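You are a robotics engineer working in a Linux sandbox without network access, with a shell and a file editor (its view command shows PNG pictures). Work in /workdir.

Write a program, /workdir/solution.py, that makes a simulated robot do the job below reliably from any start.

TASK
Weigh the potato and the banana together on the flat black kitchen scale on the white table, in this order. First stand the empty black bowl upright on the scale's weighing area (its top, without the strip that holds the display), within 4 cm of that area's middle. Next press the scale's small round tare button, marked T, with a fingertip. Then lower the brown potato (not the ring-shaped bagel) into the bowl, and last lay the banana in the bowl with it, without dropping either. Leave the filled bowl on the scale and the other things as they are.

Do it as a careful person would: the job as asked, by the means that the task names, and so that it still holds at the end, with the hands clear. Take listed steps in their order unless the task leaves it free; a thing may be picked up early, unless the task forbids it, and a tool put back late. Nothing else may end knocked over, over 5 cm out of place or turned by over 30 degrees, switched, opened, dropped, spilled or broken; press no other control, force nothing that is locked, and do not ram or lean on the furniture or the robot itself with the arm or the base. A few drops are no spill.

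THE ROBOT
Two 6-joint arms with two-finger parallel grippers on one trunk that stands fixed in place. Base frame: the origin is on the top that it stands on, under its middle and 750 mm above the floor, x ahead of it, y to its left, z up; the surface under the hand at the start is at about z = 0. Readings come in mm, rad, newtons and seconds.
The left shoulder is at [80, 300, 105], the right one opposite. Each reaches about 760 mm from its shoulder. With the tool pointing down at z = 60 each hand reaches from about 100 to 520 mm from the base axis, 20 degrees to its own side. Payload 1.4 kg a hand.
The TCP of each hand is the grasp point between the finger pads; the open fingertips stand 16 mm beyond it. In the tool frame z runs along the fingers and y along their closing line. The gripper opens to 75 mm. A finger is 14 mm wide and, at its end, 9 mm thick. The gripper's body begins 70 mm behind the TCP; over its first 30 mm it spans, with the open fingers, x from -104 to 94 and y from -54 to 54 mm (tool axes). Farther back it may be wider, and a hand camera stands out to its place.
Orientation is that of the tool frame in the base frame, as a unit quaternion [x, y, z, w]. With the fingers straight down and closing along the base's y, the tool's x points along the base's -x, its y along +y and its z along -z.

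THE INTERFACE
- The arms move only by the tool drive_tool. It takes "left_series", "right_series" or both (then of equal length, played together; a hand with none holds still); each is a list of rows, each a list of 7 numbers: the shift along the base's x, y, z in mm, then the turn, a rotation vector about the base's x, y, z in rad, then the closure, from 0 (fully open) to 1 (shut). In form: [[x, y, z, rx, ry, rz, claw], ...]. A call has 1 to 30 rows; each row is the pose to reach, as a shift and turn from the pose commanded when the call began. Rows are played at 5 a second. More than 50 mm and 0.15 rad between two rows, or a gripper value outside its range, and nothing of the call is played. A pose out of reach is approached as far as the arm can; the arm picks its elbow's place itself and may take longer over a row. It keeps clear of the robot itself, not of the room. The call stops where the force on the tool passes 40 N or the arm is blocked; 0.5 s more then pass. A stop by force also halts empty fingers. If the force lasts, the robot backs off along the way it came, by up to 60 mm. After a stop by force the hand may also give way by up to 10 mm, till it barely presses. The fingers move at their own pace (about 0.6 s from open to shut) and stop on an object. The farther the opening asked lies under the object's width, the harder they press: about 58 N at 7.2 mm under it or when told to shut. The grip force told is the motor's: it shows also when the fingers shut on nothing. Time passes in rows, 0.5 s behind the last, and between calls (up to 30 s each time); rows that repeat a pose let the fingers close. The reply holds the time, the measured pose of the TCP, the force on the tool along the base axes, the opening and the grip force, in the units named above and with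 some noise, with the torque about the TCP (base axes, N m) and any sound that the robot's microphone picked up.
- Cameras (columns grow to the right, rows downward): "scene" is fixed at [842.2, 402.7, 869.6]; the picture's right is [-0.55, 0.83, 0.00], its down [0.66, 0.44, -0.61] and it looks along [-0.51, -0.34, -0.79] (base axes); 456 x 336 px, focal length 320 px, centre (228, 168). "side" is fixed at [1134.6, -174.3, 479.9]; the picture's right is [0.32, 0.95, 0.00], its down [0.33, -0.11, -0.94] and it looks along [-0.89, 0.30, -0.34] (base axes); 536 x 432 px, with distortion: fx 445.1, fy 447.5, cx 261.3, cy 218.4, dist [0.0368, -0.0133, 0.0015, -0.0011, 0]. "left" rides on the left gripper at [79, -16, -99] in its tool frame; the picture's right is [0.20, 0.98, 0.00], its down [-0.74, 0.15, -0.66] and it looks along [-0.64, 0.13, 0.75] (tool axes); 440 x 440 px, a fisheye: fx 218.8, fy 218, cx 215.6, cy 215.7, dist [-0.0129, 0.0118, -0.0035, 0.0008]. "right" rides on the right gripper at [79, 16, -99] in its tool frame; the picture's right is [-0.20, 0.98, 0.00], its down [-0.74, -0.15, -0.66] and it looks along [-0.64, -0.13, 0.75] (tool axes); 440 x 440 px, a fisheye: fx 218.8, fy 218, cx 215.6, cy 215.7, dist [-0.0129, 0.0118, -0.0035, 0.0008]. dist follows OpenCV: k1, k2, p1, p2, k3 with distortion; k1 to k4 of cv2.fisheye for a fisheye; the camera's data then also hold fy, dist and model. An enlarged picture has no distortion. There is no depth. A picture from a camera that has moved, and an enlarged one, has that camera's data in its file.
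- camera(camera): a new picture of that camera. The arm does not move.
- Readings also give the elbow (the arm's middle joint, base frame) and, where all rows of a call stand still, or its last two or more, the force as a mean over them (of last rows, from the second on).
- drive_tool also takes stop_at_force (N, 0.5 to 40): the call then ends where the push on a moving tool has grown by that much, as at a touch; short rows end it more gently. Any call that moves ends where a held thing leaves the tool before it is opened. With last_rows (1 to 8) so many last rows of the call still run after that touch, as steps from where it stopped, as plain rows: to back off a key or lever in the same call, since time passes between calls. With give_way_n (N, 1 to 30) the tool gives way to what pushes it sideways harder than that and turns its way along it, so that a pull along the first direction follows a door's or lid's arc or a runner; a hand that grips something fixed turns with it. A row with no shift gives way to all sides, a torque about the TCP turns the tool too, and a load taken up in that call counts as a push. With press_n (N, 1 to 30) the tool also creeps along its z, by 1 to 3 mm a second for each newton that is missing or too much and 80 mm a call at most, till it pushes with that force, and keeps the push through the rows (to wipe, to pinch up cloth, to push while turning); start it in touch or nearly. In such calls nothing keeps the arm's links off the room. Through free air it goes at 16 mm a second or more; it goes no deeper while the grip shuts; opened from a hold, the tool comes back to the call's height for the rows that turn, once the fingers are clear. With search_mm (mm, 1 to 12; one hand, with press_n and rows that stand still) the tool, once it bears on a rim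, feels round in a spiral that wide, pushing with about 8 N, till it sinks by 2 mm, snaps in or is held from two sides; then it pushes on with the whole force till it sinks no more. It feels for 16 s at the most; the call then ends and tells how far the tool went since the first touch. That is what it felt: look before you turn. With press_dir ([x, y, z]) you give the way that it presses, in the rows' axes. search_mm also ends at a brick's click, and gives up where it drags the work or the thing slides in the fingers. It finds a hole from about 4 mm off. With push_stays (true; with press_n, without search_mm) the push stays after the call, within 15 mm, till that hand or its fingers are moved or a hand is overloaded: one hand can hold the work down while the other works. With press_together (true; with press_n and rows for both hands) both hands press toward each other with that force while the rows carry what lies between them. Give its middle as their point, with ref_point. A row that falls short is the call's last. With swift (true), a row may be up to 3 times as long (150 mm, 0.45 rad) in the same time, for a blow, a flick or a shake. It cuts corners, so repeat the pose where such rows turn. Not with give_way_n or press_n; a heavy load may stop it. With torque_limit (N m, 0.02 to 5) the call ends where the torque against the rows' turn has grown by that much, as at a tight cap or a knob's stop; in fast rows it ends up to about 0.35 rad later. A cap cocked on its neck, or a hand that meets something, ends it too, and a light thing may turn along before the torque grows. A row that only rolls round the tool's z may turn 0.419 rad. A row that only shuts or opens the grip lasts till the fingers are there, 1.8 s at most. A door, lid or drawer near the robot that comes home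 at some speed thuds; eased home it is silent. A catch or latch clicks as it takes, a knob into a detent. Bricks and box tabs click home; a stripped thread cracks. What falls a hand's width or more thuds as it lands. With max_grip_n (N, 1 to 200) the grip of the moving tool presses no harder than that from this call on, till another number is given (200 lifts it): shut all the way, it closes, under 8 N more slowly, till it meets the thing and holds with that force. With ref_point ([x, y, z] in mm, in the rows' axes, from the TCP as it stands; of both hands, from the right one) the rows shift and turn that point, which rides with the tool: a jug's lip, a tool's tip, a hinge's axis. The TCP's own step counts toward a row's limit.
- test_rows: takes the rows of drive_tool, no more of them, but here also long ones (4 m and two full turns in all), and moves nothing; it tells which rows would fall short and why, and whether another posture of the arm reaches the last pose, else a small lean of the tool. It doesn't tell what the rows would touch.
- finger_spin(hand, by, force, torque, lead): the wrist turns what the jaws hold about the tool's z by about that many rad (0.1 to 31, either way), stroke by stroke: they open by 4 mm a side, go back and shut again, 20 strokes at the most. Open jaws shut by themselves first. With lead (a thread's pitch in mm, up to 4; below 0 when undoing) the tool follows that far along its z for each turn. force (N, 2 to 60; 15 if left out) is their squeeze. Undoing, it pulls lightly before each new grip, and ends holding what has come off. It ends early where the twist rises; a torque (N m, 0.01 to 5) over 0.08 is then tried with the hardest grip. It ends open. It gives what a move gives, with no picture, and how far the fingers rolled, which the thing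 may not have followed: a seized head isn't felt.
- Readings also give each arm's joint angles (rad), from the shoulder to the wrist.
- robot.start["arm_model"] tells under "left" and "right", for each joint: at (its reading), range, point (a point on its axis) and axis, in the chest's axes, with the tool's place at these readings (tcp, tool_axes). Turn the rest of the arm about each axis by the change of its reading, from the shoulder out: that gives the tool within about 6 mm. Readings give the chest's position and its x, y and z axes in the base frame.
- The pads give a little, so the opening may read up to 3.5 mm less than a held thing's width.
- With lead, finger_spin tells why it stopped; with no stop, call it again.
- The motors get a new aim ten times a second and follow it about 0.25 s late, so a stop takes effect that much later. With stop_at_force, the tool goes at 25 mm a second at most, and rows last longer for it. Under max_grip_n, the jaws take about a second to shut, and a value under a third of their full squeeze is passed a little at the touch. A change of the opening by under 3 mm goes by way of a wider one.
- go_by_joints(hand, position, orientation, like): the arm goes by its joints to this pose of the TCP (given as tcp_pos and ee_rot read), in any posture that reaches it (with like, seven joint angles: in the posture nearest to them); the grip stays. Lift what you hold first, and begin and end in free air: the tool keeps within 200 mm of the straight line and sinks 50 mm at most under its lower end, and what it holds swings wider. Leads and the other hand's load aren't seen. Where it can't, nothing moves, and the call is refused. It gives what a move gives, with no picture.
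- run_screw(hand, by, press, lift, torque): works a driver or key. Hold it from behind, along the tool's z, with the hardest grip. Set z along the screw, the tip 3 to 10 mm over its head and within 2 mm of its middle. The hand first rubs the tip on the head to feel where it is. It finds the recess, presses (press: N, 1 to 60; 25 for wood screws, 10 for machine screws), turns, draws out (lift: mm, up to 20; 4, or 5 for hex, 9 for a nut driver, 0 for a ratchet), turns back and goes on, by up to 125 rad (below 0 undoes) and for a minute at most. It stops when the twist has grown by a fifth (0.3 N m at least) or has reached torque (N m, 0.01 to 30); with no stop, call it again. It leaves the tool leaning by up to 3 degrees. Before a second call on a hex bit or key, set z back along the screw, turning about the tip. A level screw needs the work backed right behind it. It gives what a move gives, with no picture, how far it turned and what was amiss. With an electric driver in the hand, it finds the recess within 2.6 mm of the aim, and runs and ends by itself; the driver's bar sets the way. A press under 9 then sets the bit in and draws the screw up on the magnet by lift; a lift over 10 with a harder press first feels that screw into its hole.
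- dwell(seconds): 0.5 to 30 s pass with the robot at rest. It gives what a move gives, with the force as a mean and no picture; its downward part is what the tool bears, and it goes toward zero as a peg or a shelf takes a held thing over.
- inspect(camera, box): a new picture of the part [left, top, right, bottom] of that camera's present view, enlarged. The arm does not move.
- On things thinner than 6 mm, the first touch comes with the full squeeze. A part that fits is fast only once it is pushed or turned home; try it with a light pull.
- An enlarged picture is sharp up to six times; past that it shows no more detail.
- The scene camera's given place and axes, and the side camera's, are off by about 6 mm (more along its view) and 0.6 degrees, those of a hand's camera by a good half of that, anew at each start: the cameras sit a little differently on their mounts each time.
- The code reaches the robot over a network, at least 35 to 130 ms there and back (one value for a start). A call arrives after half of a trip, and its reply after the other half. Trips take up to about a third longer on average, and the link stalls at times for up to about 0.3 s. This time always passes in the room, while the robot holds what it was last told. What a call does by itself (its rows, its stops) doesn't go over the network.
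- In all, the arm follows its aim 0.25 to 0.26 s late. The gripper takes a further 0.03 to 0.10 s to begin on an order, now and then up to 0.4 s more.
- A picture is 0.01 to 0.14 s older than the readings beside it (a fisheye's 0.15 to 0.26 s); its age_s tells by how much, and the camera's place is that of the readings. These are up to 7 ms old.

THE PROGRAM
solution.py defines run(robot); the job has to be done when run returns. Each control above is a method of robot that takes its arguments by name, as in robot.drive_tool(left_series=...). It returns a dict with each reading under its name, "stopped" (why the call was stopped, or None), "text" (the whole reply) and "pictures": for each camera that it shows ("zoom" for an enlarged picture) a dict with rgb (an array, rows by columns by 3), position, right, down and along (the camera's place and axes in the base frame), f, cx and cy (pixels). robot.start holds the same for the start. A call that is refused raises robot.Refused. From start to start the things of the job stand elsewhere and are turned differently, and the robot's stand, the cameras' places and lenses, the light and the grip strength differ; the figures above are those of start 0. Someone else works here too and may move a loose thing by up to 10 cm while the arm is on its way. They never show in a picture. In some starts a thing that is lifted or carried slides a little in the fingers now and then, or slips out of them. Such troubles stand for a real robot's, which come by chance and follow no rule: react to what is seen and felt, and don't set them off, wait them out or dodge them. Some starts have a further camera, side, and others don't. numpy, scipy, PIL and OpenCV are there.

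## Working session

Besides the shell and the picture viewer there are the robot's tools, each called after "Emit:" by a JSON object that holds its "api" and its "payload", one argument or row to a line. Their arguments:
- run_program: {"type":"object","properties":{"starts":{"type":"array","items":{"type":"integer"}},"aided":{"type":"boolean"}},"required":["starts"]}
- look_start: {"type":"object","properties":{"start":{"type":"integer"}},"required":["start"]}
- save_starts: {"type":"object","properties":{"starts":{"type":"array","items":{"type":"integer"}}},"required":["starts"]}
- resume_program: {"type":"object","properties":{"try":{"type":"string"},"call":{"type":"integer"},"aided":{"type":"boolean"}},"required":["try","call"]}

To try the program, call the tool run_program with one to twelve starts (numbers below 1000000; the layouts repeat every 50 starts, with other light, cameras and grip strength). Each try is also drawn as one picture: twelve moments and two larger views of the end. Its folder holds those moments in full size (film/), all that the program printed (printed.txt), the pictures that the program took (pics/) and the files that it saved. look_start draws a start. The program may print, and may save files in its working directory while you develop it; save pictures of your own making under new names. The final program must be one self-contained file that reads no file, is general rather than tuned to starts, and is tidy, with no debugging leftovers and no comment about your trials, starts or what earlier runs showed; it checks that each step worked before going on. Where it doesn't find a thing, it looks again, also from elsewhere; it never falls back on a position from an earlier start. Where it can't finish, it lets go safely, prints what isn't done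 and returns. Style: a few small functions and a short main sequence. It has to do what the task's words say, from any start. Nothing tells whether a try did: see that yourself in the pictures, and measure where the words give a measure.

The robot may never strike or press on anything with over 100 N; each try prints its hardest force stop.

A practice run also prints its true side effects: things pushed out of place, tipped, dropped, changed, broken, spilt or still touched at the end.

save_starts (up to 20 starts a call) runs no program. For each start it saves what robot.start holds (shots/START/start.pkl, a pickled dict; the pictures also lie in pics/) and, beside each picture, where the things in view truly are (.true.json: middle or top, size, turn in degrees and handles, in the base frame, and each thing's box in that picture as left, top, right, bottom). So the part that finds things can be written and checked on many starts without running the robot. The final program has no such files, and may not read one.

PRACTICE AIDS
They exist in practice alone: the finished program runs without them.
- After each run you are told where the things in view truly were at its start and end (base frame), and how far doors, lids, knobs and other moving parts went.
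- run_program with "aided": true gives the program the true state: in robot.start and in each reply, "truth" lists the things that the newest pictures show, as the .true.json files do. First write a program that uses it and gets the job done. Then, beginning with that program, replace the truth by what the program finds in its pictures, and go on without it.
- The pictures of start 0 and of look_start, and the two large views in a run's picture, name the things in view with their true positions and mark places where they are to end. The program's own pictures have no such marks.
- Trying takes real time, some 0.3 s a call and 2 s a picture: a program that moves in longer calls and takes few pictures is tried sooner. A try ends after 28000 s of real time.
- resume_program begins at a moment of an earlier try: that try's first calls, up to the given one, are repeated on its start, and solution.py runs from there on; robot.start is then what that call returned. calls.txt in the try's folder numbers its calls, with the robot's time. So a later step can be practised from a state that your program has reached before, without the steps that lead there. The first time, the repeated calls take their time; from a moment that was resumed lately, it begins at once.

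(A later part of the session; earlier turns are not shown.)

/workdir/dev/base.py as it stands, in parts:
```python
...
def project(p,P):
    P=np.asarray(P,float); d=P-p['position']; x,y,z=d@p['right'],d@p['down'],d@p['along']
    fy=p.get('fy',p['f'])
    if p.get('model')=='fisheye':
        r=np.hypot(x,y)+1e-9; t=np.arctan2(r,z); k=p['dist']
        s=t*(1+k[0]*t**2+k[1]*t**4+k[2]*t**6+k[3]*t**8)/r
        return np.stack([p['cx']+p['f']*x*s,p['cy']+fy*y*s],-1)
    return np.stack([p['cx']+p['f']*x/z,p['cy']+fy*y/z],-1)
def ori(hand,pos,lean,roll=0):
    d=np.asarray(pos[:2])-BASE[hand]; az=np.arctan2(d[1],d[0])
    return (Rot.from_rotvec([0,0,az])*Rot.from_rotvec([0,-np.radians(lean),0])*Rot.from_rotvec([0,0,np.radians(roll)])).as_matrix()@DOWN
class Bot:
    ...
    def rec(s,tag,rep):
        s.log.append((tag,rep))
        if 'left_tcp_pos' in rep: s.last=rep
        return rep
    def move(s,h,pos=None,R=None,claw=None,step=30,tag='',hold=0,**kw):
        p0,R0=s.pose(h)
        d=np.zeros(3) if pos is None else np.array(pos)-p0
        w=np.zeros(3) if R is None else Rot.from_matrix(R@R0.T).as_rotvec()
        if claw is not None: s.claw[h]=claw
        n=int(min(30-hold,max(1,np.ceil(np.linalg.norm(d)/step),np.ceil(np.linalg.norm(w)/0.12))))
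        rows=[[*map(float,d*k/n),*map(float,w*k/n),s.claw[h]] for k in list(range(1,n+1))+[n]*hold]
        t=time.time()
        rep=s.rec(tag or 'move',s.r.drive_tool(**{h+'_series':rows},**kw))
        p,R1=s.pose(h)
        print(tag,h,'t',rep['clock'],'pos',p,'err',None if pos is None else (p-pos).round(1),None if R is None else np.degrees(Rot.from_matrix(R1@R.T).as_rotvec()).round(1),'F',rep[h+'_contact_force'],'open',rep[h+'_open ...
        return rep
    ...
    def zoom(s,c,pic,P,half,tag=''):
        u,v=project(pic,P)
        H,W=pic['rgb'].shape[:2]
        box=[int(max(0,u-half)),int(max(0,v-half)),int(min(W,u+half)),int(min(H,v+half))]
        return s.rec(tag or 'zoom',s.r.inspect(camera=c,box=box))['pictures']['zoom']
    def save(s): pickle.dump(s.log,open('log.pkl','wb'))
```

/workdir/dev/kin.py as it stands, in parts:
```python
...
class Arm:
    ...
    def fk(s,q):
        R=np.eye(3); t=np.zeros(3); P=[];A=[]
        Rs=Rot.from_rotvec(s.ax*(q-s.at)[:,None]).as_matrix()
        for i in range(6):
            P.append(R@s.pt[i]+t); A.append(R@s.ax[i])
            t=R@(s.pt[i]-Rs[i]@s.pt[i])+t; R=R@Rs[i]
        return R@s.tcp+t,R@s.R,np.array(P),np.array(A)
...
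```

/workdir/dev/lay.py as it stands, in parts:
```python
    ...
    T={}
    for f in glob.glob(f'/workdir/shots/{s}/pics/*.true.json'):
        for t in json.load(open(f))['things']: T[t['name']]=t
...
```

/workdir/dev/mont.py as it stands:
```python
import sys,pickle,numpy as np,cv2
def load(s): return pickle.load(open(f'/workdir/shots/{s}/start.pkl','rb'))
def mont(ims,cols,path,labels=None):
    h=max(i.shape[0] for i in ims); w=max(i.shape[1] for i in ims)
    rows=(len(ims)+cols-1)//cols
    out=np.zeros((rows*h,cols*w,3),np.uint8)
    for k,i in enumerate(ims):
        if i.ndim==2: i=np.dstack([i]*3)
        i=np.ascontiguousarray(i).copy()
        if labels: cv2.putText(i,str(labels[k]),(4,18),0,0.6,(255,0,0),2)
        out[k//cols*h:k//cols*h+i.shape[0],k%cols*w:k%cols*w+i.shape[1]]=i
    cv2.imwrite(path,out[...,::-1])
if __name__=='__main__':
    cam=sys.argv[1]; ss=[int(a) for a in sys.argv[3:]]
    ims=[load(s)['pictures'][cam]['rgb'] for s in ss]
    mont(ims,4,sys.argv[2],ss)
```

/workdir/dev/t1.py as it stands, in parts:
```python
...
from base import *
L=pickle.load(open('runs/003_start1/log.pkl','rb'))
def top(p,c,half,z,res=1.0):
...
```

```bash
cd /workdir; cat > dev/pnp.py <<'E'
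import pickle,sys
sys.path.insert(0,'dev')
from mont import mont
from base import *
from kin import Arm
from scipy.optimize import least_squares
from scipy.ndimage import map_coordinates, gaussian_filter
def model():
    P=[];N=[];K=[]
    for t in np.linspace(-85,85,24):
        for s in (1,-1): P.append([t,85*s,18]);N.append([0,s,0]);K.append(0)
    for t in np.linspace(-60,60,18):
        for s in (1,-1): P.append([110*s,t,18]);N.append([s,0,0]);K.append(0)
    for t in np.linspace(-26,26,10):
        for s in (1,-1): P.append([86+12*s,t,18.3]);N.append([-s,0,0]);K.append(1)
    for t in np.linspace(-8,8,4):
        for s in (1,-1): P.append([86+t,30*s,18.3]);N.append([0,-s,0]);K.append(1)
    return np.array(P,float),np.array(N,float),np.array(K)
def moved(p,x,c=None):
    q=dict(p); R=Rot.from_rotvec(x[3:]).as_matrix()
    c=p['position'] if c is None else c
    q['position']=c+R@(p['position']-c)+x[:3]
    for k in('right','down','along'): q[k]=R@p[k]
    return q
def fit(p,C,yaw,tcp):
    P,N,K=model(); Rz=Rot.from_euler('z',yaw-90,degrees=True).as_matrix()
    P=P@Rz.T+[C[0],C[1],0]; N=N@Rz.T
    g=gaussian_filter(p['rgb'].astype(float).mean(2),0.7)
    x=np.zeros(6)
    # keep only top edges facing away or camera inside
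    vis=(K==1)|(((p['position']-P)*N).sum(1)<-3)
    P,N,K=P[vis],N[vis],K[vis]
    best=None
    for dx in np.arange(-27,28,3):
      for dy in np.arange(-27,28,3):
        q=moved(p,np.array([dx,dy,0,0,0,0.]))
        a=project(q,P+3*N);b=project(q,P-3*N)
        s=np.clip(map_coordinates(g,a.T[::-1],order=1)-map_coordinates(g,b.T[::-1],order=1),-20,60).mean()
        if best is None or s>best[0]: best=(s,dx,dy)
    x[:2]=best[1:]
    for w in (12,9,6,4,3,2):
        q=moved(p,x,tcp); u=project(q,P); n=project(q,P+N)-u
        tt=project(q,P+np.cross(N,[0,0,1]))-u; tt/=np.linalg.norm(tt,axis=1)[:,None]
        n=n-(n*tt).sum(1)[:,None]*tt; n/=np.linalg.norm(n,axis=1)[:,None]
        s=np.arange(-w,w+.01,.1)
        pts=u[:,None]+s[None,:,None]*n[:,None]
        pr=map_coordinates(g,(pts+.5*n[:,None]).transpose(2,0,1)[::-1],order=3)-map_coordinates(g,(pts-.5*n[:,None]).transpose(2,0,1)[::-1],order=3)
        j=pr.argmax(1); ok=(pr.max(1)>12)&(j>0)&(j<len(s)-1)&(u>6).all(1)&(u<434).all(1)&(np.linalg.norm(u-219,axis=1)<235)
        e=pts[np.arange(len(P)),j]
        f=lambda x:np.r_[((project(moved(p,x,tcp),P[ok])-e[ok])*n[ok]).sum(1),x[:3]/60,x[3:]*3]
        r=least_squares(f,x,loss='cauchy',f_scale=max(.4,w/6),x_scale=[1,1,1,.01,.01,.01]); x=r.x
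    res=f(x)[:-6]; inl=np.abs(res)<.7
    sd=np.sqrt(np.diag(np.linalg.inv(r.jac.T@r.jac)))*.3
    return x,inl.sum(),np.std(res[inl]),sd
if __name__=='__main__':
  out={}
  for s in (1,2,6,7,4,8):
    L=pickle.load(open(f'runs/004_start{s}/log.pkl','rb'))
    T={t['name']:t for t in L[0][1]['truth']}; sc=T['kitchen scale']
    for h in('left','right'):
        A=Arm(L[0][1],h); D=[]
        for t,r in L:
            if t=='go': rd=r
            if t=='view' and h in r['pictures']:
                p=r['pictures'][h]; tcp=np.array(rd[h+'_tcp_pos'])
                x,n,sig,sd=fit(p,sc['centre'],sc['yaw'],tcp)
                R=Rot.from_quat(rd[h+'_ee_rot']).as_matrix()
                q=np.array(rd[h+'_joint angles'])[[0,1,3,4,5,6]]
                if s in(1,6):print(s,h,tcp.round(),'d',x[:3].round(1),'rot',np.degrees(x[3:]).round(1),'rot tool',np.degrees(R.T@x[3:]).round(1),n,round(sig,2),sd[:3].round(1))
                D.append((q,x,n,sd,R))
        G=[d for d in D if d[2]>35 and d[3][:3].max()<1.2]
        Js=[];y=[]
        for q,x,n,sd,R in G:
            pp,RR,P,Ax=A.fk(q)
            J=np.vstack([np.cross(Ax,pp-P).T,150*Ax.T])
            M=np.zeros((6,6)); M[:3,:3]=R; M[3:,3:]=150*R
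            Js.append(np.hstack([J,M])); y.append(np.r_[x[:3],150*x[3:]])
        J=np.vstack(Js); y=np.concatenate(y)
        pri=1/np.r_[[.04]*6,[3]*3,[.006]*3]
        sol=np.linalg.solve(J.T@J+np.diag(pri**2),J.T@y)
        print(s,h,len(G),'joint off',np.degrees(sol[:6]).round(1),'mount',sol[6:9].round(1),'res',(y-J@sol).reshape(-1,6).std(0).round(1),'| mean d',y.reshape(-1,6).mean(0)[:3].round(1),np.degrees(y.reshape(-1,6).mean(0)[3:]/150).round(1))
E
python3 dev/pnp.py
```

```text
1 left [410.  91. 160.] d [-15.  -13.3   7.3] rot [-1.5 -3.9  2. ] rot tool [-1.5 -4.1 -1.5] 56 0.08 [1.5 1.1 0.9]
1 left [453.  31. 122.] d [-10.2  -9.5   7.1] rot [-1.9 -2.8  1.3] rot tool [-0.6 -3.4 -1.1] 73 0.2 [0.6 0.5 0.2]
1 left [435.  31.  72.] d [-7.2 -6.5  5. ] rot [-3.4 -2.8  1.4] rot tool [ 0.6 -4.3 -1.7] 77 0.18 [0.1 0.3 0.1]
1 left [410.  29.  76.] d [ -8.4 -11.3   6.7] rot [-2.1 -3.3  1.1] rot tool [ 2.5 -3.1 -0.9] 70 0.2 [0.7 0.5 0.2]
1 left [412.  29.  80.] d [-9.9 -5.8  2.6] rot [-2.7 -2.4  1.4] rot tool [-2.6 -2.4 -1.5] 71 0.25 [0.3 0.3 0.3]
1 left [412.  30.  80.] d [-11.6 -11.5   4.2] rot [-1.9 -2.7  1. ] rot tool [-0.5 -3.3 -0.9] 76 0.19 [0.5 0.4 0.1]
1 left [365.  81. 108.] d [-12.2 -13.2   1.4] rot [-1.9 -3.6  1.8] rot tool [-0.9 -4.  -1.7] 49 0.14 [1.9 1.3 1.1]
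1 left [408. 120. 132.] d [-10.3  -4.8   3.7] rot [-2.5 -2.8  1.3] rot tool [-3.2 -1.9 -1.5] 70 0.19 [0.6 0.6 0.5]
1 left [432.  30. 120.] d [-12.2  -9.3   8.2] rot [-2.1 -2.5  1. ] rot tool [-0.5 -3.3 -1. ] 73 0.19 [0.6 0.5 0.2]
1 left 7 joint off [ 1.4 -3.6  4.2 -3.9  0.6  2.5] mount [ 1.7 -2.   1.5] res [1.2 1.8 1.6 1.7 0.5 0.5] | mean d [-9.9 -8.4  5.4] [-2.4 -2.7  1.2]
1 right [412. -29. 160.] d [-1.  -1.6 -5.7] rot [-1.6  1.4 -3.1] rot tool [1.7 2.1 2.6] 56 0.09 [1.5 1.  0.9]
1 right [453.  29. 122.] d [ 4.3 -4.  -7.8] rot [-1.4  2.  -2.6] rot tool [1.1 2.5 2.3] 73 0.18 [0.5 0.4 0.2]
1 right [434.  30.  70.] d [-16.3 -18.1   2.5] rot [-2.   1.2 -3.6] rot tool [1.9 2.2 3.1] 47 0.21 [0.4 1.3 0.7]
1 right [410.  30.  77.] d [-21.4 -11.9  -1. ] rot [-3.9 -0.5 -6. ] rot tool [1.4 5.4 4.6] 56 0.16 [0.4 1.3 0.5]
1 right [412.  28.  80.] d [ 6.4 -5.7 -9.1] rot [-2.3  2.  -2.4] rot tool [3.1 1.1 2.2] 70 0.23 [0.4 0.5 0.1]
1 right [412.  32.  82.] d [ 4.7 -5.7 -8. ] rot [-1.6  1.9 -2.7] rot tool [0.9 2.4 2.6] 67 0.17 [0.6 0.4 0.3]
1 right [362. -20. 108.] d [-1.1 -1.5 -7.3] rot [-2.3  0.8 -3.5] rot tool [1.7 2.1 3.2] 47 0.11 [1.6 1.1 1.1]
1 right [412. -62. 130.] d [ 1.6 -5.9 -9.8] rot [-0.7  2.5 -1.5] rot tool [-2.5  0.5  1.6] 58 0.25 [1.8 1.  0.5]
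1 right [431.  31. 119.] d [ 4.2 -3.6 -9.4] rot [-1.2  2.4 -2.2] rot tool [0.9 2.6 2.2] 75 0.22 [0.6 0.3 0.2]
1 right 4 joint off [-0.7  1.9 -1.4  1.9  0.7  1.7] mount [-3.4  0.5 -0.8] res [0.5 0.7 0.9 0.9 0.2 0.4] | mean d [ 4.9 -4.8 -8.6] [-1.6  2.1 -2.5]
2 left 7 joint off [ 1.   0.8 -1.2  1.6  4.   1.2] mount [-1.4 -0.1 -3.6] res [1.2 0.7 0.8 0.6 0.5 0.3] | mean d [0.9 3.4 4. ] [ 3.5 -1.5  1.8]
2 right 7 joint off [ 0.6 -1.   1.7 -0.8  1.   2.1] mount [ 2.4 -0.6 -1.2] res [1.5 1.1 1.2 1.4 0.4 0.5] | mean d [-5.8 -2.6 -0.6] [ 0.2 -0.4 -1.9]
6 left [238.  83. 159.] d [-3.9  4.4  0.7] rot [ 0.6 -0.4  0.4] rot tool [-0.8  0.2 -0.1] 73 0.09 [0.5 0.4 0.3]
6 left [279.  21. 120.] d [ 0.6  3.2 -3.2] rot [ 0.5 -0.3  0.5] rot tool [-0.7  0.2 -0.2] 41 0.08 [12.2 14.4 10.3]
6 left [260.  18.  70.] d [-0.9  4.8 -0.5] rot [ 0.7 -0.5  0.6] rot tool [-1.   0.3 -0.2] 66 0.12 [0.2 0.1 0.1]
6 left [238.  19.  80.] d [-3.5  2.9 -0.5] rot [ 0.6 -0.2  0.3] rot tool [-0.6 -0.2 -0.1] 70 0.15 [0.1 0.5 0.1]
6 left [237.  21.  81.] d [ 2.3  5.9 -1. ] rot [ 0.1 -0.2  0.4] rot tool [-0.3  0.3 -0.3] 65 0.22 [0.3 0.3 0.1]
6 left [238.  20.  80.] d [-2.   4.3 -0.5] rot [ 0.9 -0.5  0.2] rot tool [-0.9  0.5  0.1] 65 0.16 [0.2 0.2 0.1]
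6 left [186.  69. 110.] d [-1.6  4.9  0.1] rot [ 0.7 -0.9  0.6] rot tool [-1.2  0.2 -0.3] 71 0.19 [0.3 0.3 0.4]
6 left [238. 110. 131.] d [-0.8  4.9  0.9] rot [-0.1 -0.8  0.5] rot tool [-0.8  0.4 -0.3] 54 0.12 [0.8 0.5 0.3]
6 left [259.  21. 119.] d [-0.9  7.5 -1.9] rot [ 0.2  0.1 -0.1] rot tool [0.  0.2 0.1] 47 0.08 [0.5 0.6 0.1]
6 left 8 joint off [-0.1 -0.2  0.5 -0.   0.3  0. ] mount [ 2.7 -0.2 -1.9] res [1.1 0.9 0.8 0.6 0.7 0.7] | mean d [-1.4  5.  -0.3] [ 0.5 -0.4  0.3]
6 right [238. -41. 159.] d [-3.8  0.2 -0.8] rot [-0.1 -0.9  0.1] rot tool [ 0.7 -0.5 -0.4] 86 0.18 [0.4 0.4 0.3]
6 right [278.  21. 120.] d [-0.4 -1.8 -2.2] rot [ 0.4 -0.4  0.4] rot tool [-0.1 -0.5 -0.4] 45 0.08 [0.6 0.6 0.2]
6 right [258.  20.  71.] d [-1.9 -0.1 -1.8] rot [-0.2 -1.   0.2] rot tool [ 0.8 -0.3 -0.5] 63 0.2 [0.2 0.2 0.1]
6 right [237.  19.  78.] d [-0.8 -3.3 -3.3] rot [ 0.  -0.2  0.3] rot tool [ 0.2 -0.  -0.3] 68 0.26 [0.3 0.3 0.1]
6 right [239.  19.  80.] d [-1.8  2.7 -0.6] rot [-1.1 -1.2 -0. ] rot tool [ 1.3 -0.9 -0.5] 68 0.12 [0.1 0.3 0.1]
6 right [238.  21.  82.] d [-1.3 -1.3 -1.5] rot [ 0.1 -0.9  0.1] rot tool [ 0.6 -0.5 -0.4] 73 0.24 [0.2 0.4 0.1]
6 right [187. -28. 108.] d [-2.3 -0.1 -1.4] rot [-0.1 -1.1  0. ] rot tool [ 1.  -0.3 -0.2] 77 0.18 [0.3 0.3 0.4]
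6 right [239. -72. 130.] d [-3.2 -4.7 -1.3] rot [ 0.3 -0.5  0.3] rot tool [ 0.6 -0.1 -0.3] 59 0.21 [0.7 1.  0.5]
6 right [257.  20. 121.] d [-2.1 -2.1 -2.2] rot [ 0.2 -0.6  0.4] rot tool [ 0.1 -0.5 -0.6] 52 0.13 [0.4 0.5 0.1]
6 right 9 joint off [-0.2  0.1  0.4 -0.3  0.3 -0.5] mount [ 1.   4.  -0.8] res [1.2 0.9 0.5 0.8 0.7 0.6] | mean d [-2.  -1.2 -1.7] [-0.1 -0.7  0.2]
7 left 7 joint off [-0.5 -0.3  0.7  0.2 -0.4  2.3] mount [ 1.3  5.3 -2. ] res [0.9 1.  0.7 1.3 0.2 0.4] | mean d [-1.7  7.1 -0.9] [-0.7  0.9  2.7]
7 right 7 joint off [ 0.5 -1.   1.3 -0.4  1.4  0.6] mount [ 1.  -1.3 -5.3] res [1.4 1.3 1.1 0.9 0.3 0.5] | mean d [-3.3 -5.1  6.5] [-0.3 -1.2 -0.7]
4 left 7 joint off [ 0.8 -1.2  1.8 -1.3  1.8  3.5] mount [-0.7  5.4 -0.4] res [1.  0.7 0.9 0.5 0.4 0.4] | mean d [-0.2  1.2  2.1] [-0.2 -1.1  3.4]
4 right 7 joint off [-0.7 -1.   2.  -0.6 -1.7  4.7] mount [ 1.7  1.7 -3.1] res [1.3 1.5 1.5 1.5 0.3 0.6] | mean d [-9.  -2.7 -0.8] [ 2.7  2.  -4.5]
8 left 9 joint off [ 2.1 -2.5  1.3 -1.7 -0.1 -0.8] mount [ 0.2 -1.9 -0.6] res [0.9 1.6 1.1 1.  0.6 0.4] | mean d [-6.6 -8.2  4.6] [-1.9 -3.  -2.6]
8 right 9 joint off [ 0.6 -0.6  1.  -1.6  1.2 -0.7] mount [ 3.7  7.  -0.8] res [1.2 0.8 0.7 0.8 0.5 0.6] | mean d [-6.5  1.6 -0. ] [ 0.7 -2.   0.9]
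```

```bash
cd /workdir; sed -i 's/^        print(tag,h,/        if LOUD: print(tag,h,/; s/^DOWN=/LOUD=False\nDOWN=/' dev/base.py; cat dev/base.py - > solution.py <<'E'
def run(robot):
    b=Bot(robot)
    try:
        P=robot.start['pictures']; S=P['side']
        print(S['position'])
        b.move('right',[200,-450,150],ori('right',[200,-450,150],10))
        for c in ['scene','side']:
            b.zoom(c,P[c],[435,-45,16],45,c+'ban')
            b.zoom(c,P[c],[390,-253,35],60,c+'bowl')
            b.zoom(c,P[c],[405,239,24],30,c+'pot')
        pos=np.array([400,150,140.])
        d=S['position']-pos-[0,0,50]; d/=np.linalg.norm(d)
        for claw in (0,1):
          for roll in (0,90,-90):
            b.move('left',pos,ori('left',pos,20,roll),claw=claw,hold=3,tag='go')
            b.zoom('side',S,pos+[0,0,50],60,'grip')
          b.move('left',pos,ori('left',pos,20,0),claw=claw,hold=3,tag='go')
          r=b.rec('hand',robot.inspect(camera='left',box=[130,130,310,290]))
        r=b.rec('x',robot.camera(camera='left')); print(r.keys(), r['text'])
        print(robot.test_rows(left_series=[[200,0,0,0,0,0,1]]))
    finally:
        b.save()
E
```

```text
(no output)
```

Emit:
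{"api": "run_program", "payload": {
  "starts": [6],
  "aided": true
}}

```text
start 6: the program ran to its end; ended at 36 s after 25 calls; force stops 0; side effects: none; picture: runs/005_start6/film.png
truly, at the start (base frame, mm): takeout bowl middle [390.0, -253.0, 35.0], turned 112.0 degrees; kitchen scale pan top [238.0, 20.0, 18.0], turned -90.0 degrees; kitchen scale tare button middle [134.0, -35.0, 19.0], slid to -0.0 (shut 0.0, open 2.0); potato middle [405.0, 239.0, 24.0], turned -168.0 degrees; banana middle [445.0, -58.0, 16.0]; raisin bagel middle [410.0, 143.0, 19.0]; wide usb plug middle [246.0, 388.0, 3.0], turned -140.0 degrees; long usb cable middle [538.0, 470.0, 2.0]; onion middle [530.0, -500.0, 39.0], turned 10.0 degrees; apple middle [420.0, -540.0, 33.0], turned 30.0 degrees; chilli middle [409.0, 28.0, 9.0], turned 0.0 degrees; cross screwdriver middle [310.0, 560.0, 15.0], turned 8.0 degrees; carrot middle [290.0, -600.0, 16.0], turned 75.0 degrees; kitchen scale middle [220.0, 20.0, 9.0], turned -90.0 degrees; slim usb plug middle [736.0, 400.0, 3.0], turned -98.0 degrees; laptop power button middle [370.0, 679.0, 9.0], slid to -0.0 (shut 0.0, open 2.0)
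truly, at the end (base frame, mm): takeout bowl middle [390.0, -253.0, 35.0], turned 112.0 degrees; kitchen scale pan top [238.0, 20.0, 18.0], turned -90.0 degrees; kitchen scale tare button middle [134.0, -35.0, 19.0], slid to -0.0 (shut 0.0, open 2.0); potato middle [405.0, 239.0, 24.0], turned -168.0 degrees; banana middle [445.0, -58.0, 16.0]; raisin bagel middle [410.0, 143.0, 19.0]; chilli middle [409.0, 28.0, 9.0], turned 0.0 degrees; carrot middle [290.0, -600.0, 16.0], turned 75.0 degrees; kitchen scale middle [220.0, 20.0, 9.0], turned -90.0 degrees; apple middle [420.0, -540.0, 33.0], turned 30.0 degrees; wide usb plug middle [246.0, 388.0, 3.0], turned -140.0 degrees; masking tape middle [260.0, -760.0, 13.0], turned 0.0 degrees; onion middle [530.0, -500.0, 39.0], turned 10.0 degrees; long usb cable middle [538.0, 470.0, 2.0]; bar clamp middle [747.0, 84.0, -60.0], turned 0.0 degrees; hex key middle [390.0, -770.0, 3.0], turned 85.0 degrees
truly, parts that move: kitchen scale tare button slides from 0 (shut) to 2 (open) mm: -0 at the start, -0 to -0 on the way, -0 at the end; laptop power button slides from 0 (shut) to 2 (open) mm: -0 at the start, -0 to -0 on the way, -0 at the end
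hort by 69.0 mm and 0.0 rad; no clear posture reaches the last pose from here; it does with the tool turned by [0.175, -0.489, 0.122] rad about the base axes)', 'truth': [{'name': 'takeout bowl', 'centre': [390.0, -253.0, 35.0], 'size': [171.0, 171.0, 70.0], 'yaw': 112.0, 'tilt': 0, 'foot_top_z': [0.0, 70.0]}, {'name': 'kitchen scale pan', 'top': [238.0, 20.0, 18.0], 'size': [146.0, 140.0], 'yaw': -90.0}, {'name': 'kitchen scale tare button', 'centre': [134.0, -35.0, 19.0], 'handles': [[134.0, -35.0, 21.0]], 'moves': 'slides', 'axis': [0.0, 0.0, -1.0], 'now': -0.0, 'shut_open': [0.0, 2.0]}, {'name': 'potato', 'centre': [405.0, 239.0, 24.0], 'size': [85.0, 61.0, 48.0], 'yaw': -168.0, 'tilt': 0, 'foot_top_z': [0.0, 48.0]}, {'name': 'banana', 'centre': [445.0, -58.0, 16.0], 'corners': [[506.0, -2.0, 18.0], [346.0, -48.0, 16.0], [387.0, -78.0, 14.0], [507.0, -40.0, 13.0]], 'top_z': 35.0}, {'name': 'raisin bagel', 'centre': [410.0, 143.0, 19.0], 'corners': [[393.0, 192.0, 15.0], [361.0, 119.0, 16.0], [431.0, 95.0, 21.0], [458.0, 163.0, 21.0]], 'top_z': 42.0}, {'name': 'chilli', 'centre': [409.0, 28.0, 9.0], 'size': [110.0, 37.0, 18.0], 'yaw': 0.0, 'tilt': 1, 'foot_top_z': [-1.0, 19.0]}, {'name': 'carrot', 'centre': [290.0, -600.0, 16.0], 'size': [167.0, 33.0, 32.0], 'yaw': 75.0, 'tilt': 0, 'foot_top_z': [0.0, 32.0]}, {'name': 'kitchen scale', 'centre': [220.0, 20.0, 9.0], 'size': [170.0, 220.0, 18.0], 'yaw': -90.0, 'tilt': 0, 'foot_top_z': [0.0, 18.0]}, {'name': 'apple', 'centre': [420.0, -540.0, 33.0], 'size': [75.0, 75.0, 65.0], 'yaw': 30.0, 'tilt': 0, 'foot_top_z': [0.0, 65.0]}, {'name': 'wide usb plug', 'centre': [246.0, 388.0, 3.0], 'size': [36.0, 15.0, 7.0], 'yaw': -140.0, 'tilt': 0, 'foot_top_z': [0.0, 7.0]}, {'name': 'masking tape', 'centre': [260.0, -760.0, 13.0], 'size':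 [112.0, 112.0, 25.0], 'yaw': 0.0, 'tilt': 0, 'foot_top_z': [0.0, 25.0]}, {'name': 'onion', 'centre': [530.0, -500.0, 39.0], 'size': [74.0, 74.0, 78.0], 'yaw': 10.0, 'tilt': 0, 'foot_top_z': [0.0, 78.0]}, {'name': 'long usb cable', 'centre': [538.0, 470.0, 2.0], 'corners': [[736.0, 524.0, 2.0], [260.0, 400.0, 2.0], [260.0, 400.0, 2.0], [738.0, 415.0, 2.0]], 'top_z': 2.0}, {'name': 'bar clamp', 'centre': [747.0, 84.0, -60.0], 'size': [79.0, 25.0, 193.0], 'yaw': 0.0, 'tilt': 0, 'foot_top_z': [-156.0, 37.0]}, {'name': 'hex key', 'centre': [390.0, -770.0, 3.0], 'size': [95.0, 36.0, 5.0], 'yaw': 85.0, 'tilt': 0, 'foot_top_z': [0.0, 5.0], 'handles': [[404.0, -781.0, 3.0]]}], 'pictures': {}}
```

```bash
cd /workdir; cat > dev/t2.py <<'E'
import pickle,sys,glob
sys.path.insert(0,'dev')
from mont import mont
from base import *
from kin import Arm
L=pickle.load(open(sorted(glob.glob('runs/*_start6/log.pkl'))[-1],'rb'))
A=Arm(L[0][1],'left')
ims=[];g=[]
for t,r in L:
    if t=='go':
        rd=r; q=np.array(r['left_joint angles'])[[0,1,3,4,5,6]]; print((A.fk(q)[0]-r['left_tcp_pos']).round(1),end=' ')
    z=r.get('pictures',{}).get('zoom')
    if z is None: continue
    if t=='grip':
        im=cv2.convertScaleAbs(z['rgb'],alpha=1.6); R=Rot.from_quat(rd['left_ee_rot']).as_matrix(); c=np.array(rd['left_tcp_pos'])
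        v=R.T@z['along']
        ax=0 if abs(v[1])>abs(v[0]) else 1
        for zz in range(20,-101,-20):
            for a in range(-100,101,20):
                e=np.zeros(3); e[ax]=a; e[2]=zz
                u=project(z,c+R@e); cv2.circle(im,tuple(int(k) for k in u),3 if a==0 or zz==0 else 1,(255,0,0) if ax==0 else (0,255,0),-1)
        g.append(im); print(v.round(2))
    else: ims.append(z['rgb'])
mont(ims,4,'view/a.png'); mont(g,3,'view/b.png')
E
python3 dev/t2.py
```

```text
[0.3 0.2 0.1] [ 0.66 -0.71  0.24]
[-0.2  0.4 -0. ] [0.73 0.65 0.23]
[0.4 0.1 0.2] [-0.71 -0.66  0.23]
[0.6 0.  0.2] [0.2 0.6 0.3] [ 0.66 -0.72  0.23]
[ 0.1  0.3 -0.4] [0.72 0.65 0.23]
[ 0.2 -0.1  0.8] [-0.71 -0.66  0.23]
[ 0.4 -0.   0. ] 
```

View /workdir/view/a.png

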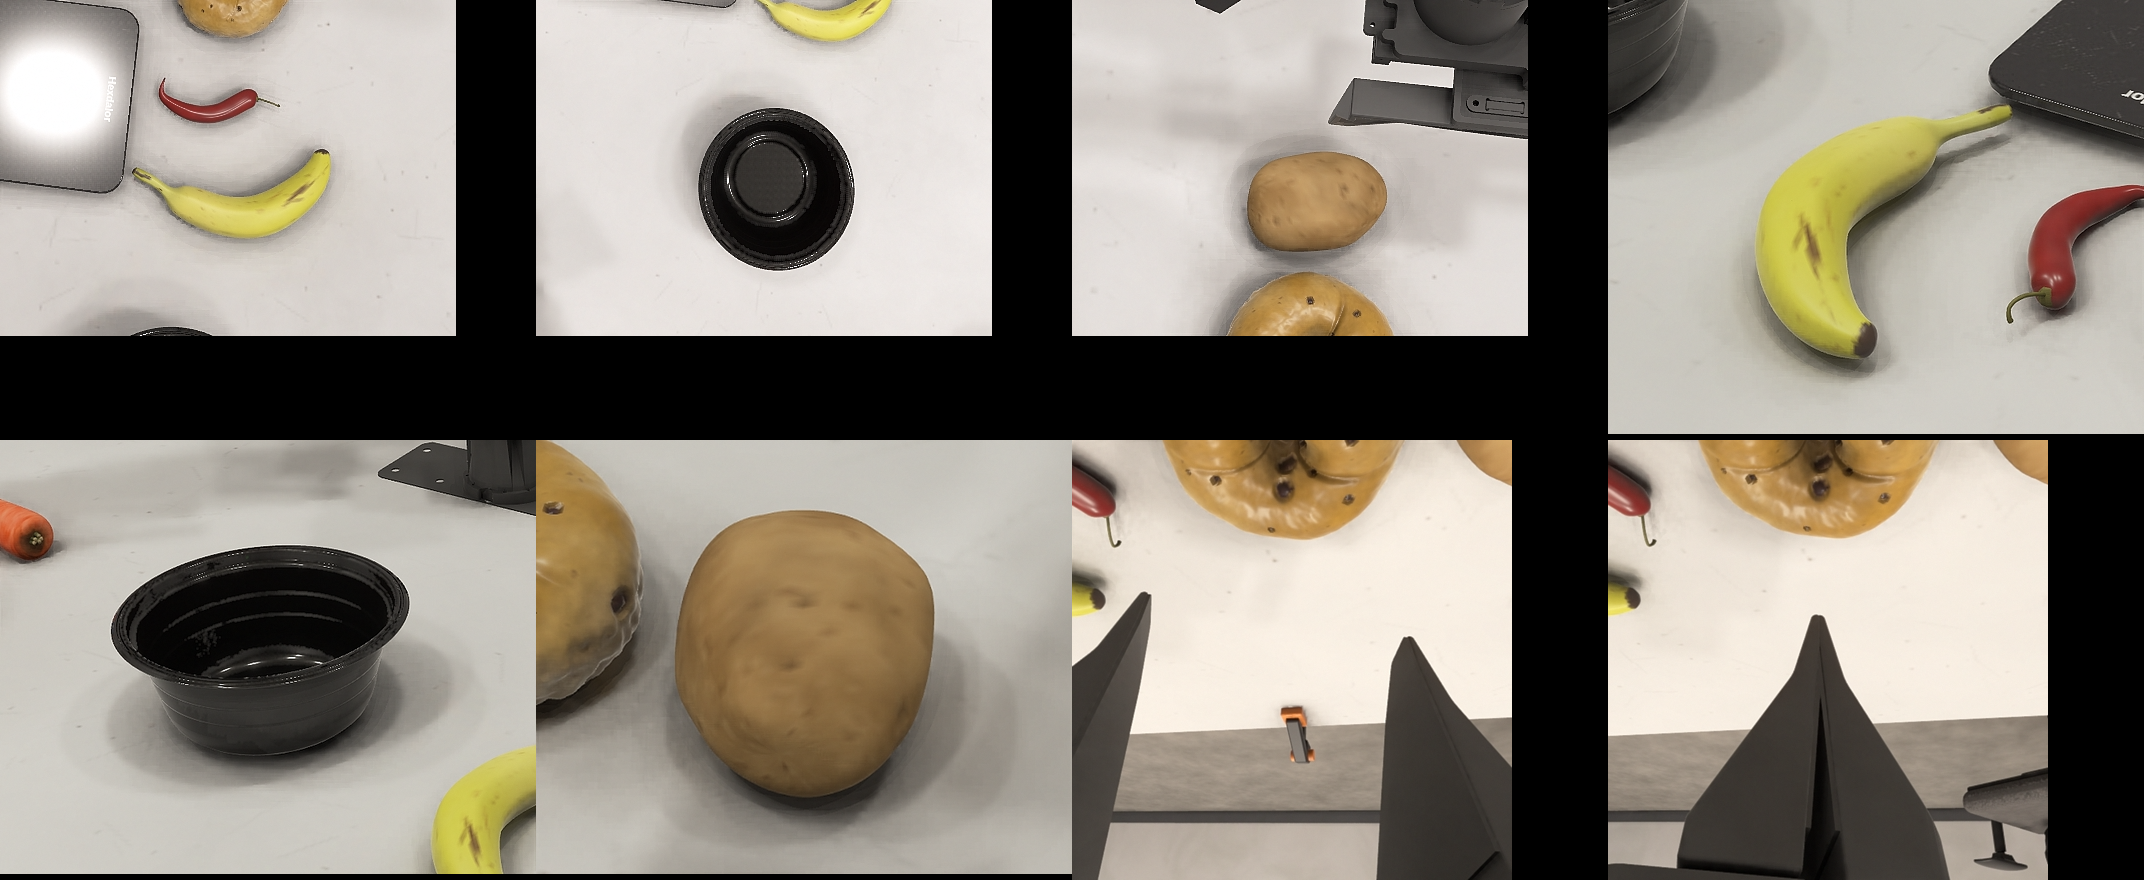

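View /workdir/view/b.png

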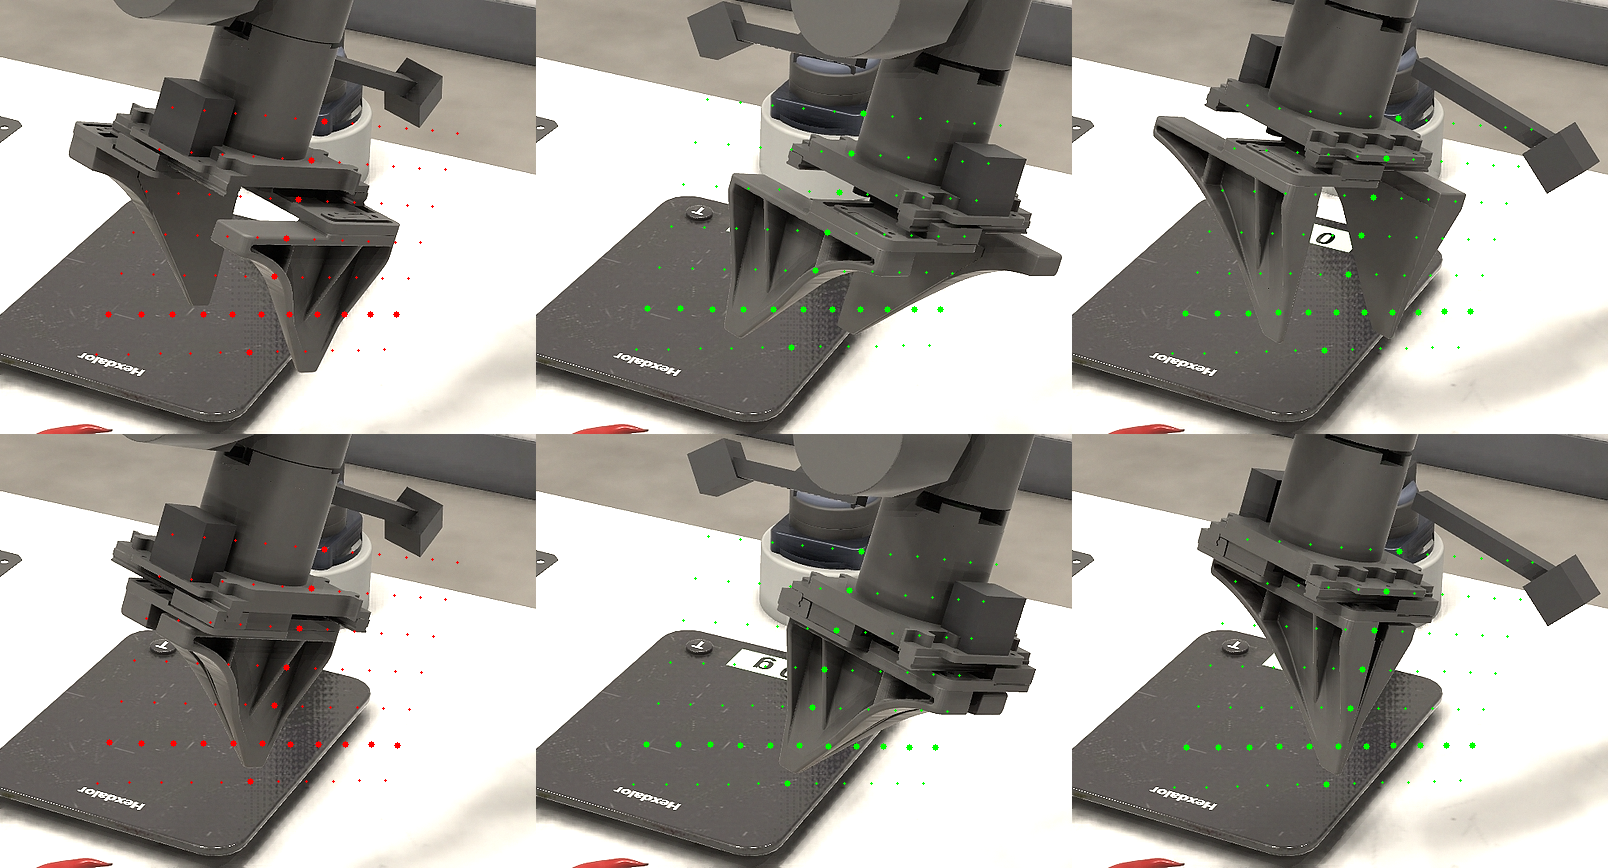

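```bash
cd /workdir; cat > dev/t3.py <<'E'
import pickle,sys,glob,os
sys.path.insert(0,'dev')
from mont import mont,load
from base import *
from scipy.optimize import least_squares
from scipy.ndimage import map_coordinates
# fingertips
obs=[]
for s in os.listdir('shots'):
    st=load(s)
    for h in('left','right'):
        p=st['pictures'][h]; R=Rot.from_quat(st[h+'_ee_rot']).as_matrix(); c=np.array(st[h+'_tcp_pos'])
        g=cv2.resize(p['rgb'].astype(np.float32).mean(2),None,fx=4,fy=4,interpolation=cv2.INTER_CUBIC)
        tips=[]
        for sg in(1,-1):
            u=project(p,c+R@[3,sg*39,14]); a=((u-16)*4).astype(int)
            w=g[a[1]:a[1]+128,a[0]:a[0]+128]
            lo,hi=np.percentile(w,[3,70])
            if w[:8].min()<.75*hi or hi<100: break
            m=w<(lo+hi)/2
            n,lab=cv2.connectedComponents(m.astype(np.uint8)); k=np.bincount(lab[-1][lab[-1]>0],minlength=2).argmax()
            v,x=np.nonzero(lab==k)
            if not len(v):break
            t=v.min(); tips.append([(a[0]+x[v<=t+4].mean()+.5)/4-.5,(a[1]+t)/4-.5])
        if len(tips)==2: obs.append((p,c,R,np.array(tips),h,st[h+'_opening']))
print(len(obs))
E=[]
for p,c,R,t,h,o in obs:
    f=lambda x:(project(p,c+np.array([[x[0],x[1]+o/2+1.2,x[2]],[x[0],x[1]-o/2-1.2,x[2]]])@R.T)-t).ravel()
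    r=least_squares(f,[0,0,16.]); E.append([*r.x,np.abs(r.fun).max(),h=='left'])
E=np.array(E); print(np.median(E,0),E.std(0)); print(E[E[:,4]==1].mean(0),E[E[:,4]==0].mean(0)); print(np.sort(E[:,3]).round(1))
# bowl
L=pickle.load(open('runs/005_start6/log.pkl','rb'))
Z={t:r['pictures']['zoom'] for t,r in L if 'zoom' in r.get('pictures',{})}
p=dict(Z['sidebowl']); im=cv2.resize(cv2.convertScaleAbs(p['rgb'],alpha=1.5),None,fx=3,fy=3,interpolation=cv2.INTER_CUBIC)
m=(p['rgb'].mean(2)<95).astype(np.uint8); cs=cv2.findContours(m,cv2.RETR_EXTERNAL,cv2.CHAIN_APPROX_NONE)[0]; cc=max(cs,key=len)[:,0].astype(float)
a=np.linspace(0,2*np.pi,1440); ring=lambda c,r,z:np.c_[c[0]+r*np.cos(a),c[1]+r*np.sin(a),np.full_like(a,z)]
top=cc[cc[:,1]<215]
from scipy.spatial import cKDTree
r=least_squares(lambda x:cKDTree(project(p,ring(x,85.5,x[2]))).query(top)[0],[390,-253,68.],diff_step=1e-3); print(r.x,np.abs(r.fun).mean())
c=r.x; dz=c[2]-68.5
mm=cv2.drawContours(np.zeros_like(m),[cc.astype(int)],-1,1,-1); mm=cv2.dilate(mm,np.ones((2,2)))
for z in range(0,71,5):
    for rr in np.arange(90,20,-.5):
        u=project(p,ring(c,rr,z+dz))
        if map_coordinates(mm,u.T[::-1],order=0).mean()>.995: print((z,float(rr)),end=' '); break
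for rr,z in((85.5,68.5),(76,70),(45,7)):
    cv2.polylines(im,[(project(p,ring(c,rr,z+dz))*3+1).astype(np.int32)],True,(255,0,0),1)
def topv(p,c,half,z,res=1.0):
    g=np.arange(-half,half,res)
    X,Y=np.meshgrid(c[0]+g,c[1]-g)
    uv=project(p,np.dstack([X,Y,np.full_like(X,z)])).astype(np.float32)
    return cv2.remap(p['rgb'],uv[...,0],uv[...,1],cv2.INTER_CUBIC)
b=topv(Z['sceneban'],(430,-40),110,17,.3); w=cv2.convertScaleAbs(topv(Z['scenebowl'],(390,-253),110,69,.3),alpha=3)
for i in (b,w):
  for k in range(0,733,1):
    if abs((k*.3-110)%20)<.3: i[k,::4]=(0,0,255); i[::4,k]=(0,0,255)
mont([im[350:1050,300:1300][:, ::1][::1,::1],b,w],3,'view/a.png')
E
python3 dev/t3.py
```

```text
37
[ 7.8130936  -0.54654171 13.40810305  0.17013259  0.        ] [3.70467726 2.6214814  4.05432093 0.15101067 0.42904075]
[ 6.78895984 -0.44865695 14.31861566  0.23148455  1.        ] [ 7.50994019 -0.70146904 12.50001417  0.19693549  0.        ]
[0.  0.  0.  0.1 0.1 0.1 0.1 0.1 0.1 0.1 0.1 0.1 0.1 0.1 0.1 0.1 0.2 0.2
 0.2 0.2 0.2 0.2 0.2 0.2 0.2 0.2 0.3 0.3 0.3 0.3 0.3 0.4 0.4 0.4 0.4 0.6
 0.6]
[ 387.57695377 -257.04955685   64.45728677] 0.5737975313812333
(0, 57.0) (5, 56.0) (10, 58.0) (15, 59.5) (20, 60.5) (25, 61.5) (30, 62.0) (35, 62.5) (40, 64.0) (45, 66.5) (50, 69.5) (55, 74.0) (60, 78.0) (65, 83.0) (70, 82.5) 
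```

View /workdir/view/a.png

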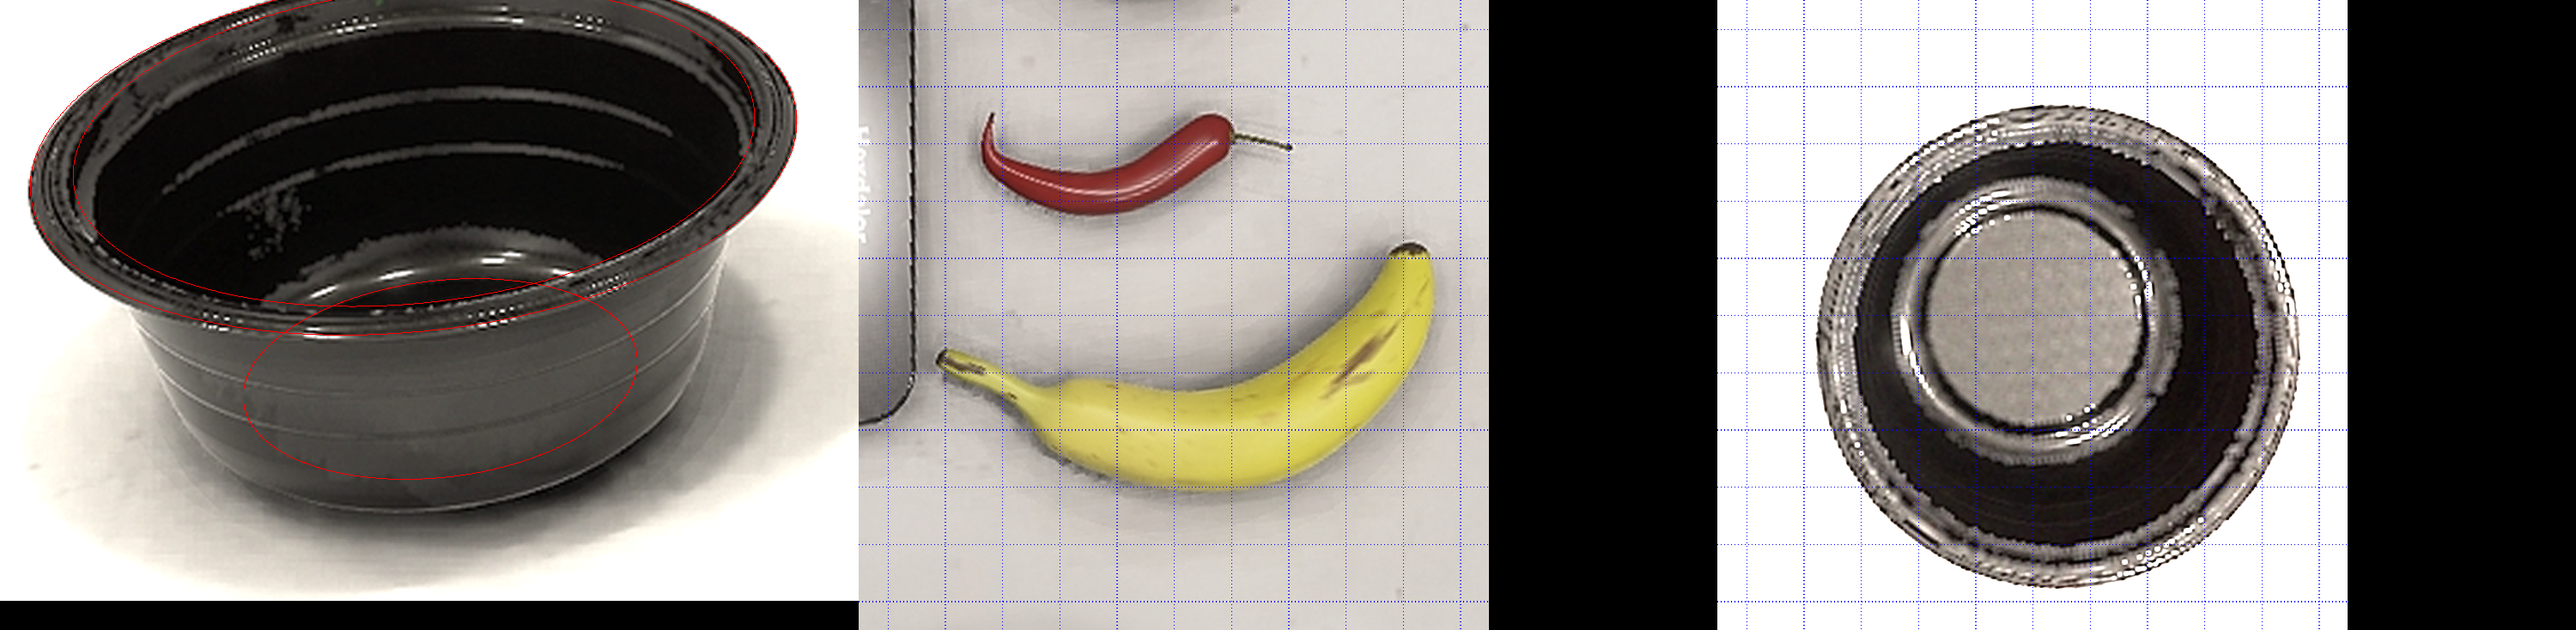

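```bash
cd /workdir; cat > dev/t4.py <<'E'
import pickle,sys,glob,os,json
sys.path.insert(0,'dev')
from mont import mont,load
from base import *
from scipy.optimize import least_squares
from scipy.ndimage import map_coordinates, distance_transform_edt as edt
def topv(p,c,half,z,res=1.0):
    g=np.arange(-half,half,res)
    X,Y=np.meshgrid(c[0]+g,c[1]+g)
    uv=project(p,np.dstack([X,Y,np.full_like(X,z)])).astype(np.float32)
    return cv2.remap(p['rgb'],uv[...,0],uv[...,1],cv2.INTER_LINEAR)
def truth(s):
    T={}
    for f in glob.glob(f'/workdir/shots/{s}/pics/*.true.json'):
        for t in json.load(open(f))['things']: T[t['name']]=t
    return T
if __name__=='__main__':
  L=pickle.load(open('runs/003_start1/log.pkl','rb'))
  p=[r['pictures']['zoom'] for t,r in L if t=='sceneban'][0]
  im=topv(p,(220,110),110,17,.25).astype(float)
  m=((im[...,1]-im[...,2])>35)&(im[...,1]>.8*im[...,0])
  from scipy.ndimage import binary_fill_holes,label
  lab,n=label(binary_fill_holes(m)); m=lab==np.argmax(np.bincount(lab.ravel())[1:])+1
  D=edt(m)*.25
  ys,xs=np.nonzero(m); P=np.c_[xs,ys]*.25+[110,0]
  w=D[m]; c=(P*w[:,None]).sum(0)/w.sum(); print('com',c)
  # medial points by angle about centre of curvature
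  cc=np.array([235,20.]); a=np.degrees(np.arctan2(*(P-cc).T[::-1])); print(a.min(),a.max())
  out=[]
  for k in np.linspace(a.min()+1,a.max()-1,28):
      s=np.abs(a-k)<.3; j=w[s].argmax(); out.append([*(P[s][j]-c),w[s][j]])
  print(np.round(out,1).tolist())
  rows=[]
  for s in sorted(map(int,os.listdir('shots'))):
    st=load(s); T=truth(s); p=st['pictures']['scene']
    tv=topv(p,(330,0),300,0,4).reshape(-1,3).astype(float); g=tv.mean(1); white=np.median(tv[g>np.percentile(g,50)],0)
    row=[s,*white.round()]
    for n in('potato','banana','raisin bagel','onion','carrot'):
        if n not in T: row+=[-1]*3; continue
        c=np.array(T[n]['centre']); 
        v=topv(p,c,28,c[2],2).reshape(-1,3)/white
        hsv=cv2.cvtColor(v[None].astype(np.float32),cv2.COLOR_RGB2HSV)[0]
        k=hsv[:,1]>np.percentile(hsv[:,1],70)*.8
        row+=list(np.median(hsv[k],0)*[1,100,100])
    rows.append(row)
  np.set_printoptions(linewidth=200); R=np.array(rows); R[R<0]=np.nan
  print(np.nanpercentile(R,[0,10,50,90,100],axis=0).round().astype(int))
E
python3 dev/t4.py
```

```text
com [200.65018732 119.70809613]
48.01278750418334 155.73026218023668
[[103.8, -19.0, 2.2], [97.6, -16.5, 2.5], [90.8, -12.5, 3.3], [85.8, -8.7, 4.5], [78.8, -4.5, 4.8], [72.8, -0.5, 6.7], [66.1, 2.5, 10.4], [58.8, 4.0, 14.3], [51.8, 5.8, 16.1], [44.8, 8.0, 16.9], [37.3, 10.0, 17.3], [29.8, 11.5, 17.6], [22.1, 12.3, 17.9], [14.3, 12.5, 18.2], [7.3, 12.0, 18.6], [-1.4, 10.3, 18.8], [-7.9, 8.0, 18.9], [-15.7, 4.3, 18.8], [-22.2, 0.0, 18.3], [-28.2, -4.5, 17.9], [-33.9, -9.5, 17.2], [-39.4, -14.7, 16.5], [-44.7, -20.5, 15.7], [-49.4, -26.5, 14.5], [-53.4, -33.2, 12.9], [-56.4, -40.5, 11.2], [-59.9, -46.5, 7.5], [-63.4, -53.0, 2.5]]
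[[  0 177 184 180  34  41  63  54  44  90  36  51  66  27   1  24  13   1  27]
 [  4 188 186 184  35  44  69  56  45  95  37  52  74  44   2  37  15   2  94]
 [ 20 210 212 210  35  45  76  57  49 100  37  54  77  46  20  93  17  56 102]
 [ 60 238 235 233  36  47  80  58  52 102  38  56  82 207  24 102  51  63 110]
 [ 69 255 255 254  36  47  82  60  53 104  39  57  84 323  24 113 218  68 115]]
numpy/_core/fromnumeric.py:3860: RuntimeWarning: Mean of empty slice.
  return _methods._mean(a, axis=axis, dtype=dtype,
numpy/_core/_methods.py:136: RuntimeWarning: invalid value encountered in divide
  ret = um.true_divide(
```

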